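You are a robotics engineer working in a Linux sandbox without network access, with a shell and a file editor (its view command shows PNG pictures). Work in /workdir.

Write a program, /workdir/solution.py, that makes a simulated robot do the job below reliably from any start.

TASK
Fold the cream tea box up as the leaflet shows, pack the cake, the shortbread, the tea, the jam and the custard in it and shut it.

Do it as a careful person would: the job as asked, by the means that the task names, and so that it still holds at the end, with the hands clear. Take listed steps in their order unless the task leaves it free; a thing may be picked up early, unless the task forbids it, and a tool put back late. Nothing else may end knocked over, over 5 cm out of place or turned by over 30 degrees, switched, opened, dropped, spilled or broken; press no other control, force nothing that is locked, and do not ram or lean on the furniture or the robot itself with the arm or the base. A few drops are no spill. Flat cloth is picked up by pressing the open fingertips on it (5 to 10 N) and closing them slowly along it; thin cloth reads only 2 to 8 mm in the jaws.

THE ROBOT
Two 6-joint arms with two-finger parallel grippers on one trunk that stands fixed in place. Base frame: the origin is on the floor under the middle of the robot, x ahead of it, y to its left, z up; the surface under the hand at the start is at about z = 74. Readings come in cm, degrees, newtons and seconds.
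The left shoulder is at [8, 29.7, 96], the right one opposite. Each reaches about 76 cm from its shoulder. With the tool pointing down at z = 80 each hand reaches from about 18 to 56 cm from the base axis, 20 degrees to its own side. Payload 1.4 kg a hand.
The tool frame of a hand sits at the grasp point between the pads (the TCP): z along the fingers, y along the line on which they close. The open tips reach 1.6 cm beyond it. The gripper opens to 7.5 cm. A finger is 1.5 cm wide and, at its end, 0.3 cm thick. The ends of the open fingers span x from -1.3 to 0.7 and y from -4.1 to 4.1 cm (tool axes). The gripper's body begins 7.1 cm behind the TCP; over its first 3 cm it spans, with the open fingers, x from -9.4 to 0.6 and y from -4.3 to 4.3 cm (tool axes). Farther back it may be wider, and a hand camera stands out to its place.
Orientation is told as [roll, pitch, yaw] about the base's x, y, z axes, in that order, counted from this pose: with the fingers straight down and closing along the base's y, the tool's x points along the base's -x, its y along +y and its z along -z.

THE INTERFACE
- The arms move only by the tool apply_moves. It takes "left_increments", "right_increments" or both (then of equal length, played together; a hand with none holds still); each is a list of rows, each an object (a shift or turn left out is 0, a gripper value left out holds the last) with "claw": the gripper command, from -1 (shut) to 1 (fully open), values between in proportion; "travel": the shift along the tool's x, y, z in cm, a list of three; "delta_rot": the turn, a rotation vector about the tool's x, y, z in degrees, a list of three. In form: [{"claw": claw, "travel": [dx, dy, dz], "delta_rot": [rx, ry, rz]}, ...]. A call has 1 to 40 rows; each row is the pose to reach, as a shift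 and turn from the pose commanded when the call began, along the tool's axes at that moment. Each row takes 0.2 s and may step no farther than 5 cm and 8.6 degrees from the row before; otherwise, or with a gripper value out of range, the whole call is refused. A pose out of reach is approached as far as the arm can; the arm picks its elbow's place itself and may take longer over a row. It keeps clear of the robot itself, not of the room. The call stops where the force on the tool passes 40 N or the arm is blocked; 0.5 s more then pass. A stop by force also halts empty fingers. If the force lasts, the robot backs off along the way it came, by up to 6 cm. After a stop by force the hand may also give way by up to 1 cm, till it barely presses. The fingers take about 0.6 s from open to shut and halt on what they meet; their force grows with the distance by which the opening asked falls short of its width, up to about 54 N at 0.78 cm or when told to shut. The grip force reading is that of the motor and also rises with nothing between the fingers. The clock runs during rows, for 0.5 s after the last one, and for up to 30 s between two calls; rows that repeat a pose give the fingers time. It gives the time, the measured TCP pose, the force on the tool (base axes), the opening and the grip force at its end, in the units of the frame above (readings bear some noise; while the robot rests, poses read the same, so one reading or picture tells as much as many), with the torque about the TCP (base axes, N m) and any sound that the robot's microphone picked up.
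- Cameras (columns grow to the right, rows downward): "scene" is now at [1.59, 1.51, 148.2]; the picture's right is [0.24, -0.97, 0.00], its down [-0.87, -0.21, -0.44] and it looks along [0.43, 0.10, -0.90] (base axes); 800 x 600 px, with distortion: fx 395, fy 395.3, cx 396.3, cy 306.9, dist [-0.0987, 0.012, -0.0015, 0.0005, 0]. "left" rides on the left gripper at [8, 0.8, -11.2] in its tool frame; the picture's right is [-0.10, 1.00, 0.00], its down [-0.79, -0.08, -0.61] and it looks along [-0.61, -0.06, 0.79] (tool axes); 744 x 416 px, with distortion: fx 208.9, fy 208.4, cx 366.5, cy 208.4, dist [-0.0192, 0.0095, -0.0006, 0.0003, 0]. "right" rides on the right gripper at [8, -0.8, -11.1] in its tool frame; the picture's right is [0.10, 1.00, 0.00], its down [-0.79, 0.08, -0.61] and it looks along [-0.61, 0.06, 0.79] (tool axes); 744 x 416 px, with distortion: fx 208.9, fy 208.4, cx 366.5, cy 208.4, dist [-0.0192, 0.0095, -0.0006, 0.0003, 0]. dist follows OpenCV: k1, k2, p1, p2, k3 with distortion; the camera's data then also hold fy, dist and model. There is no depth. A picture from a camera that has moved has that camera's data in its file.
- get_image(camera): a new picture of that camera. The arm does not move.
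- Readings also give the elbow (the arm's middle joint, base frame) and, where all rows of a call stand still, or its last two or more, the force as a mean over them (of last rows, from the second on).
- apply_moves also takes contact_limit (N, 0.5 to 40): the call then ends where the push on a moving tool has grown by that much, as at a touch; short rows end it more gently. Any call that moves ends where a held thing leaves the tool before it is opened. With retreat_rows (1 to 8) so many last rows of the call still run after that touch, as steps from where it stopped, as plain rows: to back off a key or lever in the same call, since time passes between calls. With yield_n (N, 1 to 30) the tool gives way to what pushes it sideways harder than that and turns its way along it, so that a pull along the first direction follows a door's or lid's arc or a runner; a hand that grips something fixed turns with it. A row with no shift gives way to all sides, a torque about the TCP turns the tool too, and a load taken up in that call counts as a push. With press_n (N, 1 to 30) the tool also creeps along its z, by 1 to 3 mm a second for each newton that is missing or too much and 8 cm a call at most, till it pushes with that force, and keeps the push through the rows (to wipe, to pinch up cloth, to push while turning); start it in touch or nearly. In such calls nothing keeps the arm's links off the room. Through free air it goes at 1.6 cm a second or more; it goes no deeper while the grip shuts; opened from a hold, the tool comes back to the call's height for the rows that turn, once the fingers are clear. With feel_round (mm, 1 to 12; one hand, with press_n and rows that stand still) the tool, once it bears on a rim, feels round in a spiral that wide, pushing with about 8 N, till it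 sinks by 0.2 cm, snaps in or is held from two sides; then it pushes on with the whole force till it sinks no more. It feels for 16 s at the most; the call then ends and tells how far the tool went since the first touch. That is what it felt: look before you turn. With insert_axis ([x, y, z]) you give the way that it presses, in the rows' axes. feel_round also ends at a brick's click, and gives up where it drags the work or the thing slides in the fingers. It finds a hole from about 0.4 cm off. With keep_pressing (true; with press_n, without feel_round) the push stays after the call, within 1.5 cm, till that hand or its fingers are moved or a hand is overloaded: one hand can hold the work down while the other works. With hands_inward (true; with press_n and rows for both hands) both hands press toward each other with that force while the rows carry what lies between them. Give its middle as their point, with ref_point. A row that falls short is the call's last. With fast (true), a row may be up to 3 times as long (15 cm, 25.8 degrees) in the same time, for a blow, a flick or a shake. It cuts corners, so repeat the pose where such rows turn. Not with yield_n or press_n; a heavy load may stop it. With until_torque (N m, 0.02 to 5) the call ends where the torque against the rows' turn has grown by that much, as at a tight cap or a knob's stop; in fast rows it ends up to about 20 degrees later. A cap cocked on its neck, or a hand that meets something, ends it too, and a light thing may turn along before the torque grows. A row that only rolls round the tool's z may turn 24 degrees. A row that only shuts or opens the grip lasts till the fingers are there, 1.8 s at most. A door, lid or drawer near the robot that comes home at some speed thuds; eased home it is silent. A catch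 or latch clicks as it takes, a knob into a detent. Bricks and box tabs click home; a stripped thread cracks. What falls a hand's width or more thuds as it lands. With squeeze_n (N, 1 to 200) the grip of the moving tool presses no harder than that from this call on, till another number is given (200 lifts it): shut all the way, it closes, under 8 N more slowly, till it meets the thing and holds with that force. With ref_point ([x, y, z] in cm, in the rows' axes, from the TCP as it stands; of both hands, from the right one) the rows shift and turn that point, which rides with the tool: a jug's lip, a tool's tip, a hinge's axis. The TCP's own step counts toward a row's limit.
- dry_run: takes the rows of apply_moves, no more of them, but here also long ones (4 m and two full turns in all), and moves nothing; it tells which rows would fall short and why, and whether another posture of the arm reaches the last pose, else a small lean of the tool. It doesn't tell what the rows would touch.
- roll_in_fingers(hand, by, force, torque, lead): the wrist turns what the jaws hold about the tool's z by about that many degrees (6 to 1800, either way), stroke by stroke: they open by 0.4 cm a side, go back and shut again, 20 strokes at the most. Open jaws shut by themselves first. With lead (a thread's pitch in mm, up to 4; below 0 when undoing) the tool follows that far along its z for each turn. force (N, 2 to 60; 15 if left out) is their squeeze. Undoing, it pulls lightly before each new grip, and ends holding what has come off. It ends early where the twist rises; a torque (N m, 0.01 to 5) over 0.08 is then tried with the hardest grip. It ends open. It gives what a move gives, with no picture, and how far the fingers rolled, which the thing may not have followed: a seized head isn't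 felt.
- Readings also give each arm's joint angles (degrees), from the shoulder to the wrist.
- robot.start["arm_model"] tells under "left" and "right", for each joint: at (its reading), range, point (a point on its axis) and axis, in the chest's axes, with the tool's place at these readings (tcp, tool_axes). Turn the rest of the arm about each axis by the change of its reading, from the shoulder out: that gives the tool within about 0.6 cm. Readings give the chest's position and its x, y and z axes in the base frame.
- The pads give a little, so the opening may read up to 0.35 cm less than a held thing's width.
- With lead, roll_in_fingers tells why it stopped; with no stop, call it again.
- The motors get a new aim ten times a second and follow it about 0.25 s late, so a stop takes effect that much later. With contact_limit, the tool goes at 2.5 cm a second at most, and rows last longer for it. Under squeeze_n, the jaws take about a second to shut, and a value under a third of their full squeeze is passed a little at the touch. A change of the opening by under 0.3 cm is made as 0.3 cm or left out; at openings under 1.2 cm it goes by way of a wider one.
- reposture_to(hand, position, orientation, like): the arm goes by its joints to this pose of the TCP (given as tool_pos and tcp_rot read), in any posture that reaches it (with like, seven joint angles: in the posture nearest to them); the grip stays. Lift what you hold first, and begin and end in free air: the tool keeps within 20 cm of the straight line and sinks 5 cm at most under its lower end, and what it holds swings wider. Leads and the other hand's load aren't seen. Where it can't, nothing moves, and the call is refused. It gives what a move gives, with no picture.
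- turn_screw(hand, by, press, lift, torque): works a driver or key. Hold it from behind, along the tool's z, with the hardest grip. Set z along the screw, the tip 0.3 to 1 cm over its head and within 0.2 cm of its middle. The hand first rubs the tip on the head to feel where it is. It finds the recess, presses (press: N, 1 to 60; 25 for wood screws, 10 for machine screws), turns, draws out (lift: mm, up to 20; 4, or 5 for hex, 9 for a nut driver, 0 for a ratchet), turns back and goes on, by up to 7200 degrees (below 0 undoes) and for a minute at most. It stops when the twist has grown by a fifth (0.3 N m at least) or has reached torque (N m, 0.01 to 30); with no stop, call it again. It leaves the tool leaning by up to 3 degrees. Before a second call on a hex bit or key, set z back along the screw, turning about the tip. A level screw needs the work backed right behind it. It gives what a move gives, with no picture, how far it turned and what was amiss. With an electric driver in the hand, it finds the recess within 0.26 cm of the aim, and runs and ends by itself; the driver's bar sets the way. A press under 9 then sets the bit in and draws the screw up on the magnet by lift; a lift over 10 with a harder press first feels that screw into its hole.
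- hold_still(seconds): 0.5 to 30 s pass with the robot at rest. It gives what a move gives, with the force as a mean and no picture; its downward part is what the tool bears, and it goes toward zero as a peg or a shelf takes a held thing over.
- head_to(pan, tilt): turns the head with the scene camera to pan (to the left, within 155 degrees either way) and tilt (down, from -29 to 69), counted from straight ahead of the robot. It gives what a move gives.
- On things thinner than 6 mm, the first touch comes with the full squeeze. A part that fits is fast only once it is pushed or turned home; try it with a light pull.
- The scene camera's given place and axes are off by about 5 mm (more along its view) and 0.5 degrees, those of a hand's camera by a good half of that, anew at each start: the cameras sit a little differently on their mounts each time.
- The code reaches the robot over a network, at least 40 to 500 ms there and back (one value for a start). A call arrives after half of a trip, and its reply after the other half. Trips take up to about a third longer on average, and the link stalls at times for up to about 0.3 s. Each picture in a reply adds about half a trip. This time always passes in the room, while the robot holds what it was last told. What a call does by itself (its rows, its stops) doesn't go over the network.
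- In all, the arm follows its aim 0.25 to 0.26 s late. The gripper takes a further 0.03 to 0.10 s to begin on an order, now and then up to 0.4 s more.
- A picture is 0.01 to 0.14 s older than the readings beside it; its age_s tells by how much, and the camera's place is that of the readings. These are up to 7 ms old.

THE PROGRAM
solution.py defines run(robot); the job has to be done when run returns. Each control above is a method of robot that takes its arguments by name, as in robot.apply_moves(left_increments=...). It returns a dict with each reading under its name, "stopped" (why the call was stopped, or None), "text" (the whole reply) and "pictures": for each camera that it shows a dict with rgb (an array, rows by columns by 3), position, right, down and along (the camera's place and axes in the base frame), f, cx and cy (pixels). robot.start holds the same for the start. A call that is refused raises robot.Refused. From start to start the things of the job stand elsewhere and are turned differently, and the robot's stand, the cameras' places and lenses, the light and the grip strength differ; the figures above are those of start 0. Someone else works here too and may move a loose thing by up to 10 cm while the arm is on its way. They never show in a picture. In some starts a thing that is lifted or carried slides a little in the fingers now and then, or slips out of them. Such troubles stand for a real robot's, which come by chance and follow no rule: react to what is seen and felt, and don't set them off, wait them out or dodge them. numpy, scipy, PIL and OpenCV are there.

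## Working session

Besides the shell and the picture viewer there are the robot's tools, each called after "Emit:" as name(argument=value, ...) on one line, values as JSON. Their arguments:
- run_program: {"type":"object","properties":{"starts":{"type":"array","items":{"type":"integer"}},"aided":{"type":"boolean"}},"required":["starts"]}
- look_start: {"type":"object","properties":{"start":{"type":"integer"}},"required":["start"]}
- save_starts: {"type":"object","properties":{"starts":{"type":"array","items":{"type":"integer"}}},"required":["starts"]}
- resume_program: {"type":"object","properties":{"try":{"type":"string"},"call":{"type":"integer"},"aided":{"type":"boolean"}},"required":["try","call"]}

Start 0 reads:
clock: 0.0
left_tool_pos: [29.88, 25.62, 94.99]
left_tcp_rot: [-0.7, 0.0, -0.3]
left_wrist_force: [0.3, 0.2, -0.3]
left_moment: [-0.04, 0.01, -0.03]
left_opening: 7.5
left_gripper_force: 0.1
left_joint angles: [8.4, 3.5, 0.0, 107.9, 68.5, 89.3, 8.1]
left_elbow: [9.49, 29.5, 122.39]
right_tool_pos: [26.96, 1.53, 95.11]
right_tcp_rot: [0.1, 0.1, 1.0]
right_wrist_force: [-0.7, -1.3, 0.0]
right_moment: [0.02, -0.01, 0.0]
right_opening: 7.5
right_gripper_force: 0.1
right_joint angles: [51.2, 30.2, 0.0, 72.9, 76.9, 89.9, 50.3]
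right_elbow: [15.6, -18.08, 118.81]
chest position: [0.0, -0.01, 96.01]
chest axes: [[1.0, 0.0004, 0.0], [-0.0004, 1.0, 0.0], [0.0, 0.0, 1.0]]
head pan, tilt: [13.7, 63.9]
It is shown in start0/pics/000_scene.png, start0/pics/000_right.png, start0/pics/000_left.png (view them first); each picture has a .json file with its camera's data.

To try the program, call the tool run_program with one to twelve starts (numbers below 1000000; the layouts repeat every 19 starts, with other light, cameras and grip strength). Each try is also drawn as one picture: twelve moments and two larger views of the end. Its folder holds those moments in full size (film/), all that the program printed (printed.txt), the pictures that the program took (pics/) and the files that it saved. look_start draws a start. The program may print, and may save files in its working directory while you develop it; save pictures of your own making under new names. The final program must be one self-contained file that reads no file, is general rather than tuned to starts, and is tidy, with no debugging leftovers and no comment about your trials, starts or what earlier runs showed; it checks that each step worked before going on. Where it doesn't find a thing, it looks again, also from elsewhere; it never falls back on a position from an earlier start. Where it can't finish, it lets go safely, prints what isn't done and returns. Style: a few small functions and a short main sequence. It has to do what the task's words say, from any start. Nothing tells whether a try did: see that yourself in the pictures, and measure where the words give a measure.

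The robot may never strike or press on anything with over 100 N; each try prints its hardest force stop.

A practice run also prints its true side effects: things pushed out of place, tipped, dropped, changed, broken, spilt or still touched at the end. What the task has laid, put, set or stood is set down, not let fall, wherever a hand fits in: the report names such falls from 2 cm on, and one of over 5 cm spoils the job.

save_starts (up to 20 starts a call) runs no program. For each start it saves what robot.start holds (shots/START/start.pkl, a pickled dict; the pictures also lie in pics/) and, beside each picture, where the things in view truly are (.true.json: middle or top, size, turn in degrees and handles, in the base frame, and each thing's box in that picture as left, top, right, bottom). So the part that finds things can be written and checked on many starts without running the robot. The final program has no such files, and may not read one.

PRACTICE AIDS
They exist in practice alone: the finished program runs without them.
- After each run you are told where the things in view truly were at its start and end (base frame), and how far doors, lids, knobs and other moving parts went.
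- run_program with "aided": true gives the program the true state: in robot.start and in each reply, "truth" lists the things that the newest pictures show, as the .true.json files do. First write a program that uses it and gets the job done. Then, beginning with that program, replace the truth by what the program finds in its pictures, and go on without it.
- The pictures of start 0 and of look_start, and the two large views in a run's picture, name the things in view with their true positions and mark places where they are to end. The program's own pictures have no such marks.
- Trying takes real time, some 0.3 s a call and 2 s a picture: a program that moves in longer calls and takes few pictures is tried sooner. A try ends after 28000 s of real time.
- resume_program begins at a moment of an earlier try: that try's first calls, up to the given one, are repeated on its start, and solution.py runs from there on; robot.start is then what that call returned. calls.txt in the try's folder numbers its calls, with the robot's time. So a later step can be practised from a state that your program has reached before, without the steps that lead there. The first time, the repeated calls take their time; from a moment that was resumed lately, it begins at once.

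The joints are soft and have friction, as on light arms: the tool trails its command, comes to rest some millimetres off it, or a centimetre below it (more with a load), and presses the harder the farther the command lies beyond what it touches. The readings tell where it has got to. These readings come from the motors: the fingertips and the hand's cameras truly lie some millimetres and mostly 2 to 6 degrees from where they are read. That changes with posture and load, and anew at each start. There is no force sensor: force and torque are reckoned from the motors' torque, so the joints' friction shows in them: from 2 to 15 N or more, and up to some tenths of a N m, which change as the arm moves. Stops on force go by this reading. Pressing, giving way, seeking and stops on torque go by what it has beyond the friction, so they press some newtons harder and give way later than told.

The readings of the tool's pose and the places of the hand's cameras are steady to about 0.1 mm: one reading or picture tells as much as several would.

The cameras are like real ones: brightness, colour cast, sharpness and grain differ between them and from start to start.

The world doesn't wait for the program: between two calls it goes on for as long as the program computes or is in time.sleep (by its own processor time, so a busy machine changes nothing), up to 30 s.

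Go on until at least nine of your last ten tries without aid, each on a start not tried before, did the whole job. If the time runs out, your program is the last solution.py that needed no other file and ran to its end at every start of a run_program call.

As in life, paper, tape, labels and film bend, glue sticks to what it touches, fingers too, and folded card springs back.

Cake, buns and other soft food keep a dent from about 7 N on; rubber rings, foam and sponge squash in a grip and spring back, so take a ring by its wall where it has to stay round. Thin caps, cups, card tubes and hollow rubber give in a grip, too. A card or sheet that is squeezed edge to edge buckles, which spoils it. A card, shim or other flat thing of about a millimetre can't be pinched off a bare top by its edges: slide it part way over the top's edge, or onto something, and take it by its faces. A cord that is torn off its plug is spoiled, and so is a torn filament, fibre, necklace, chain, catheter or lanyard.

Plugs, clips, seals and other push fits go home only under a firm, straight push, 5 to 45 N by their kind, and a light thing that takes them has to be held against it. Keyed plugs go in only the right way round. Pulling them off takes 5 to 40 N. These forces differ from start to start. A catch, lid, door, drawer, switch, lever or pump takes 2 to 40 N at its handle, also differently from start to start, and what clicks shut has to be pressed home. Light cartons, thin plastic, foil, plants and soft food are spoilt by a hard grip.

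```bash
cd /workdir && ls -laR . | head -50 && cat start0/pics/*.json; nproc; free -g; python3 -V
```

```text
.:
total 16
drwxr-xr-x  4 agent agent 4096 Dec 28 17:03 .
drwxr-xr-x 22 root  root  4096 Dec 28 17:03 ..
drwxr-xr-x  2 agent agent 4096 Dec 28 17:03 pics
drwxr-xr-x  3 agent agent 4096 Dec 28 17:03 start0

./pics:
total 8
drwxr-xr-x 2 agent agent 4096 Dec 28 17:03 .
drwxr-xr-x 4 agent agent 4096 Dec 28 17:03 ..

./start0:
total 12
drwxr-xr-x 3 agent agent 4096 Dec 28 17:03 .
drwxr-xr-x 4 agent agent 4096 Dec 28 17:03 ..
drwxr-xr-x 2 agent agent 4096 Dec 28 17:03 pics

./start0/pics:
total 1448
drwxr-xr-x 2 agent agent   4096 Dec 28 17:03 .
drwxr-xr-x 3 agent agent   4096 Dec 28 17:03 ..
-rw-r--r-- 1 agent agent    276 Jan  1  1970 000_left.json
-rw-r--r-- 1 agent agent 424727 Jan  1  1970 000_left.png
-rw-r--r-- 1 agent agent    273 Jan  1  1970 000_right.json
-rw-r--r-- 1 agent agent 394645 Jan  1  1970 000_right.png
-rw-r--r-- 1 agent agent    270 Jan  1  1970 000_scene.json
-rw-r--r-- 1 agent agent 638388 Jan  1  1970 000_scene.png
{"position": [21.72, 26.65, 106.19], "right": [0.1017, 0.9947, -0.0131], "down": [0.7867, -0.0723, 0.6131], "along": [0.609, -0.0727, -0.7899], "f": 208.9, "cx": 366.5, "cy": 208.4, "fy": 208.4, "dist": [-0.0192, 0.0095, -0.0006, 0.0003, 0], "model": "radial", "age_s": 0.024}{"position": [18.92, 0.6, 106.21], "right": [-0.1149, 0.9933, 0.0022], "down": [0.7863, 0.0897, 0.6113], "along": [0.6071, 0.0719, -0.7914], "f": 208.9, "cx": 366.5, "cy": 208.4, "fy": 208.4, "dist": [-0.0192, 0.0095, -0.0006, 0.0003, 0], "model": "radial", "age_s": 0.032}{"position": [1.59, 1.51, 148.2], "right": [0.2378, -0.9713, 0.0], "down": [-0.872, -0.2135, -0.4406], "along": [0.4279, 0.1048, -0.8977], "f": 395.0, "cx": 396.3, "cy": 306.9, "fy": 395.3, "dist":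 [-0.0987, 0.012, -0.0015, 0.0005, 0], "model": "radial", "age_s": 0.039}2
               total        used        free      shared  buff/cache   available
Mem:               3           0           3           0           0           3
Swap:              0           0           0
Python 3.13.15
```

View /workdir/start0/pics/000_scene.png

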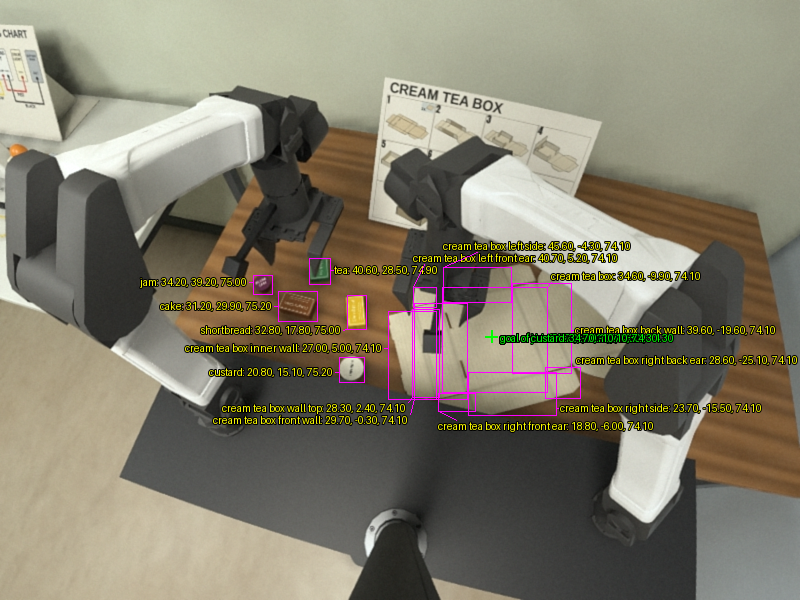

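View /workdir/start0/pics/000_right.png

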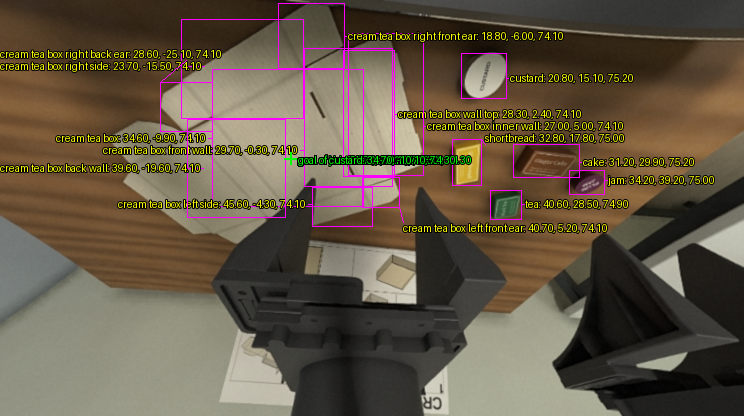

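View /workdir/start0/pics/000_left.png

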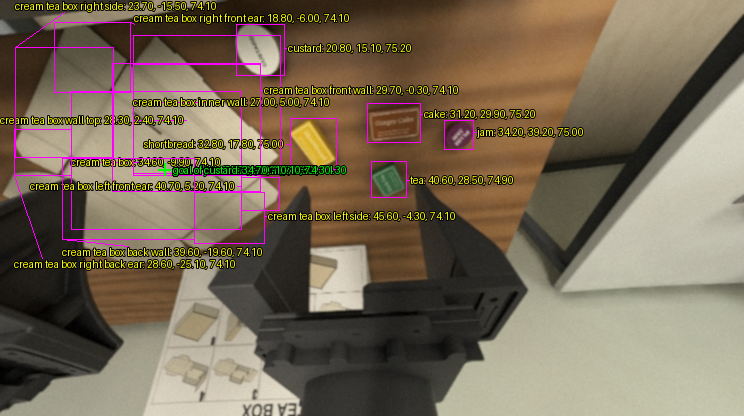

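Emit:
save_starts(starts=[0,1,2,3,4,5,6,7,8,9,10,11,12,13,14,15,16,17,18])

```text
shots/0: start.pkl, pics/000_scene.true.json, pics/000_right.true.json, pics/000_left.true.json
shots/1: start.pkl, pics/000_scene.true.json, pics/000_right.true.json, pics/000_left.true.json
shots/2: start.pkl, pics/000_scene.true.json, pics/000_right.true.json, pics/000_left.true.json
shots/3: start.pkl, pics/000_scene.true.json, pics/000_right.true.json, pics/000_left.true.json
shots/4: start.pkl, pics/000_scene.true.json, pics/000_right.true.json, pics/000_left.true.json
shots/5: start.pkl, pics/000_scene.true.json, pics/000_right.true.json, pics/000_left.true.json
shots/6: start.pkl, pics/000_scene.true.json, pics/000_right.true.json, pics/000_left.true.json
shots/7: start.pkl, pics/000_scene.true.json, pics/000_right.true.json, pics/000_left.true.json
shots/8: start.pkl, pics/000_scene.true.json, pics/000_right.true.json, pics/000_left.true.json
shots/9: start.pkl, pics/000_scene.true.json, pics/000_right.true.json, pics/000_left.true.json
shots/10: start.pkl, pics/000_scene.true.json, pics/000_right.true.json, pics/000_left.true.json
shots/11: start.pkl, pics/000_scene.true.json, pics/000_right.true.json, pics/000_left.true.json
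shots/12: start.pkl, pics/000_scene.true.json, pics/000_right.true.json, pics/000_left.true.json
shots/13: start.pkl, pics/000_scene.true.json, pics/000_right.true.json, pics/000_left.true.json
shots/14: start.pkl, pics/000_scene.true.json, pics/000_right.true.json, pics/000_left.true.json
shots/15: start.pkl, pics/000_scene.true.json, pics/000_right.true.json, pics/000_left.true.json
shots/16: start.pkl, pics/000_scene.true.json, pics/000_right.true.json, pics/000_left.true.json
shots/17: start.pkl, pics/000_scene.true.json, pics/000_right.true.json, pics/000_left.true.json
shots/18: start.pkl, pics/000_scene.true.json, pics/000_right.true.json, pics/000_left.true.json
```

```bash
cd /workdir && ls shots/0 shots/0/pics && cat shots/0/pics/000_scene.true.json; echo; python3 -c "
import pickle
s=pickle.load(open('shots/0/start.pkl','rb'))
for k,v in s.items():
    if k=='pictures':
        for c,p in v.items(): print(c,{a:(b if a!='rgb' else b.shape) for a,b in p.items()})
    else: print(k,':',v)
"; pip list 2>/dev/null
```

```text
shots/0:
pics
start.pkl

shots/0/pics:
000_left.json
000_left.png
000_left.true.json
000_right.json
000_right.png
000_right.true.json
000_scene.json
000_scene.png
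000_scene.true.json
{"time_s": 0.0, "things": [{"name": "cream tea box", "centre": [34.6, -9.9, 74.1], "size": [19.3, 16.3, 0.3], "yaw": -153.0, "tilt": 0, "foot_top_z": [74.0, 74.3], "box": [442, 287, 547, 392]}, {"name": "cake", "centre": [31.2, 29.9, 75.2], "size": [7.0, 4.0, 2.4], "yaw": 89.0, "tilt": 0, "foot_top_z": [74.0, 76.4], "box": [278, 291, 317, 321]}, {"name": "cream tea box inside", "top": [34.7, -10.1, 74.3], "size": [16.6, 12.6], "yaw": -153.0}, {"name": "shortbread", "centre": [32.8, 17.8, 75.0], "size": [6.6, 3.6, 2.0], "yaw": 20.0, "tilt": 0, "foot_top_z": [74.0, 76.0], "box": [347, 295, 366, 329]}, {"name": "tea", "centre": [40.6, 28.5, 74.9], "size": [5.0, 4.2, 1.8], "yaw": -159.0, "tilt": 0, "foot_top_z": [74.0, 75.8], "box": [309, 258, 330, 284]}, {"name": "jam", "centre": [34.2, 39.2, 75.0], "size": [3.8, 3.8, 2.0], "yaw": -42.0, "tilt": 0, "foot_top_z": [74.0, 76.0], "box": [253, 275, 272, 294]}, {"name": "custard", "centre": [20.8, 15.1, 75.2], "size": [4.6, 4.6, 2.4], "yaw": -172.0, "tilt": 0, "foot_top_z": [74.0, 76.4], "box": [339, 357, 364, 382]}, {"name": "cream tea box wall top", "centre": [28.3, 2.4, 74.1], "moves": "turns", "axis": [0.89, 0.45, 0.0], "pivot": [28.5, 2.0, 74.1], "now": -0.0, "shut_open": [90.0, 0.0], "box": [412, 309, 439, 397]}, {"name": "cream tea box inner wall", "centre": [27.0, 5.0, 74.1], "handles": [[26.2, 6.6, 74.1]], "moves": "turns", "axis": [0.89, 0.45, 0.0], "pivot": [28.2, 2.7, 74.1], "now": -0.0, "shut_open": [90.0, 0.0], "box": [388, 311, 436, 399]}, {"name": "cream tea box front wall", "centre": [29.7, -0.3, 74.1], "moves": "turns", "axis": [0.89, 0.45, 0.0], "pivot": [30.9, -2.7, 74.1], "now": -0.0, "shut_open": [90.0, 0.0], "box": [414, 303, 467, 399]}, {"name": "cream tea box right front ear", "centre":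 [18.8, -6.0, 74.1], "handles": [[18.1, -3.7, 74.1]], "moves": "turns", "axis": [0.89, 0.45, 0.0], "pivot": [20.1, -8.6, 74.1], "now": -0.0, "shut_open": [90.0, 0.0], "box": [438, 393, 475, 411]}, {"name": "cream tea box left front ear", "centre": [40.7, 5.2, 74.1], "handles": [[38.7, 6.8, 74.1]], "moves": "turns", "axis": [0.89, 0.45, 0.0], "pivot": [42.1, 2.7, 74.1], "now": -0.0, "shut_open": [90.0, 0.0], "box": [413, 287, 436, 307]}, {"name": "cream tea box right side", "centre": [23.7, -15.5, 74.1], "moves": "turns", "axis": [-0.45, 0.89, 0.0], "pivot": [26.0, -14.3, 74.1], "now": 0.0, "shut_open": [90.0, 0.0], "box": [468, 372, 556, 415]}, {"name": "cream tea box left side", "centre": [45.6, -4.3, 74.1], "moves": "turns", "axis": [0.45, -0.89, 0.0], "pivot": [43.2, -5.5, 74.1], "now": 0.0, "shut_open": [90.0, 0.0], "box": [443, 267, 511, 302]}, {"name": "cream tea box back wall", "centre": [39.6, -19.6, 74.1], "moves": "turns", "axis": [-0.89, -0.45, 0.0], "pivot": [38.3, -17.2, 74.1], "now": -0.0, "shut_open": [90.0, 0.0], "box": [512, 283, 571, 373]}, {"name": "cream tea box right back ear", "centre": [28.6, -25.1, 74.1], "handles": [[30.0, -26.9, 74.1]], "moves": "turns", "axis": [-0.89, -0.45, 0.0], "pivot": [27.2, -22.5, 74.1], "now": 0.0, "shut_open": [90.0, 0.0], "box": [545, 367, 580, 398]}]}
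stopped : None
text : clock: 0.0
left_tool_pos: [29.88, 25.62, 94.99]
left_tcp_rot: [-0.7, 0.0, -0.3]
left_wrist_force: [0.3, 0.2, -0.3]
left_moment: [-0.04, 0.01, -0.03]
left_opening: 7.5
left_gripper_force: 0.1
left_joint angles: [8.4, 3.5, 0.0, 107.9, 68.5, 89.3, 8.1]
left_elbow: [9.49, 29.5, 122.39]
right_tool_pos: [26.96, 1.53, 95.11]
right_tcp_rot: [0.1, 0.1, 1.0]
right_wrist_force: [-0.7, -1.3, 0.0]
right_moment: [0.02, -0.01, 0.0]
right_opening: 7.5
right_gripper_force: 0.1
right_joint angles: [51.2, 30.2, 0.0, 72.9, 76.9, 89.9, 50.3]
right_elbow: [15.6, -18.08, 118.81]
chest position: [0.0, -0.01, 96.01]
chest axes: [[1.0, 0.0004, 0.0], [-0.0004, 1.0, 0.0], [0.0, 0.0, 1.0]]
head pan, tilt: [13.7, 63.9]
clock : 0.0
left_tool_pos : [29.88, 25.62, 94.99]
left_tcp_rot : [-0.7, 0.0, -0.3]
left_wrist_force : [0.3, 0.2, -0.3]
left_moment : [-0.04, 0.01, -0.03]
left_opening : 7.5
left_gripper_force : 0.1
left_joint angles : [8.4, 3.5, 0.0, 107.9, 68.5, 89.3, 8.1]
left_elbow : [9.49, 29.5, 122.39]
right_tool_pos : [26.96, 1.53, 95.11]
right_tcp_rot : [0.1, 0.1, 1.0]
right_wrist_force : [-0.7, -1.3, 0.0]
right_moment : [0.02, -0.01, 0.0]
right_opening : 7.5
right_gripper_force : 0.1
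right_joint angles : [51.2, 30.2, 0.0, 72.9, 76.9, 89.9, 50.3]
right_elbow : [15.6, -18.08, 118.81]
chest position : [0.0, -0.01, 96.01]
chest axes : [[1.0, 0.0004, 0.0], [-0.0004, 1.0, 0.0], [0.0, 0.0, 1.0]]
head pan, tilt : [13.7, 63.9]
scene {'position': array([  1.59,   1.51, 148.2 ]), 'right': array([ 0.2378, -0.9713,  0.    ]), 'down': array([-0.872 , -0.2135, -0.4406]), 'along': array([ 0.4279,  0.1048, -0.8977]), 'f': 395.0, 'cx': 396.3, 'cy': 306.9, 'fy': 395.3, 'dist': array([-0.0987,  0.012 , -0.0015,  0.0005,  0.    ]), 'model': 'radial', 'age_s': 0.039, 'rgb': (600, 800, 3)}
right {'position': array([ 18.92,   0.6 , 106.21]), 'right': array([-0.1149,  0.9933,  0.0022]), 'down': array([0.7863, 0.0897, 0.6113]), 'along': array([ 0.6071,  0.0719, -0.7914]), 'f': 208.9, 'cx': 366.5, 'cy': 208.4, 'fy': 208.4, 'dist': array([-0.0192,  0.0095, -0.0006,  0.0003,  0.    ]), 'model': 'radial', 'age_s': 0.032, 'rgb': (416, 744, 3)}
left {'position': array([ 21.72,  26.65, 106.19]), 'right': array([ 0.1017,  0.9947, -0.0131]), 'down': array([ 0.7867, -0.0723,  0.6131]), 'along': array([ 0.609 , -0.0727, -0.7899]), 'f': 208.9, 'cx': 366.5, 'cy': 208.4, 'fy': 208.4, 'dist': array([-0.0192,  0.0095, -0.0006,  0.0003,  0.    ]), 'model': 'radial', 'age_s': 0.024, 'rgb': (416, 744, 3)}
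arm_model : {'left': {'at': [8.41, 3.45, 0.0, 107.89, 68.55, 89.27, 8.12], 'range': [[-148.0, 173.0], [-88.0, 118.0], [0.0, 0.0], [2.0, 175.0], [-88.0, 88.0], [2.0, 178.0], [-118.0, 118.0]], 'point': [[6.0, 30.0, -4.09], [7.98, 29.71, 0.0], [7.98, 29.71, 0.0], [9.55, 29.47, 26.35], [34.29, 25.82, 23.02], [38.21, 25.24, 15.63], [34.3, 25.77, 12.1]], 'axis': [[0.0, 0.0, -1.0], [0.1462, 0.9893, 0.0], [0.0, 0.0, 0.0], [0.1462, 0.9893, 0.0], [0.1462, 0.9893, 0.0], [0.9893, -0.1462, 0.002], [-0.0001, 0.0129, 0.9999]], 'slides': [False, False, False, False, False, False, False], 'tcp': [29.9, 25.62, -1.0], 'tool_axes': [[-1.0, 0.0051, -0.0001], [0.0051, 0.9999, -0.0129], [0.0001, -0.0129, -0.9999]]}, 'right': {'at': [51.2, 30.19, 0.0, 72.86, 76.89, 89.87, 50.25], 'range': [[-148.0, 173.0], [-88.0, 118.0], [0.0, 0.0], [2.0, 175.0], [-88.0, 88.0], [2.0, 178.0], [-118.0, 118.0]], 'point': [[6.0, -30.0, -4.09], [7.25, -28.44, 0.0], [7.25, -28.44, 0.0], [15.57, -18.09, 22.82], [31.37, 1.56, 23.13], [33.85, 4.65, 15.74], [31.38, 1.58, 12.2]], 'axis': [[0.0, 0.0, 1.0], [-0.7794, 0.6266, 0.0], [0.0, 0.0, 0.0], [-0.7794, 0.6266, 0.0], [-0.7794, 0.6266, 0.0], [-0.6266, -0.7794, -0.0011], [-0.0011, 0.0023, -1.0]], 'slides': [False, False, False, False, False, False, False], 'tcp': [26.96, 1.53, -0.89], 'tool_axes': [[-0.9999, -0.0166, 0.0011], [-0.0166, 0.9999, 0.0023], [-0.0011, 0.0023, -1.0]]}}
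```

```bash
cd /workdir && mkdir -p v && python3 -c "
from PIL import Image
import pickle
for g in range(4):
    W=Image.new('RGB',(1600,1800))
    for i in range(6):
        n=g*6+i
        if n>18: break
        s=pickle.load(open(f'shots/{n}/start.pkl','rb'))
        W.paste(Image.fromarray(s['pictures']['scene']['rgb']),((i%2)*800,(i//2)*600))
    W.save(f'v/sheet{g}.png')
"
```

```text
(no output)
```

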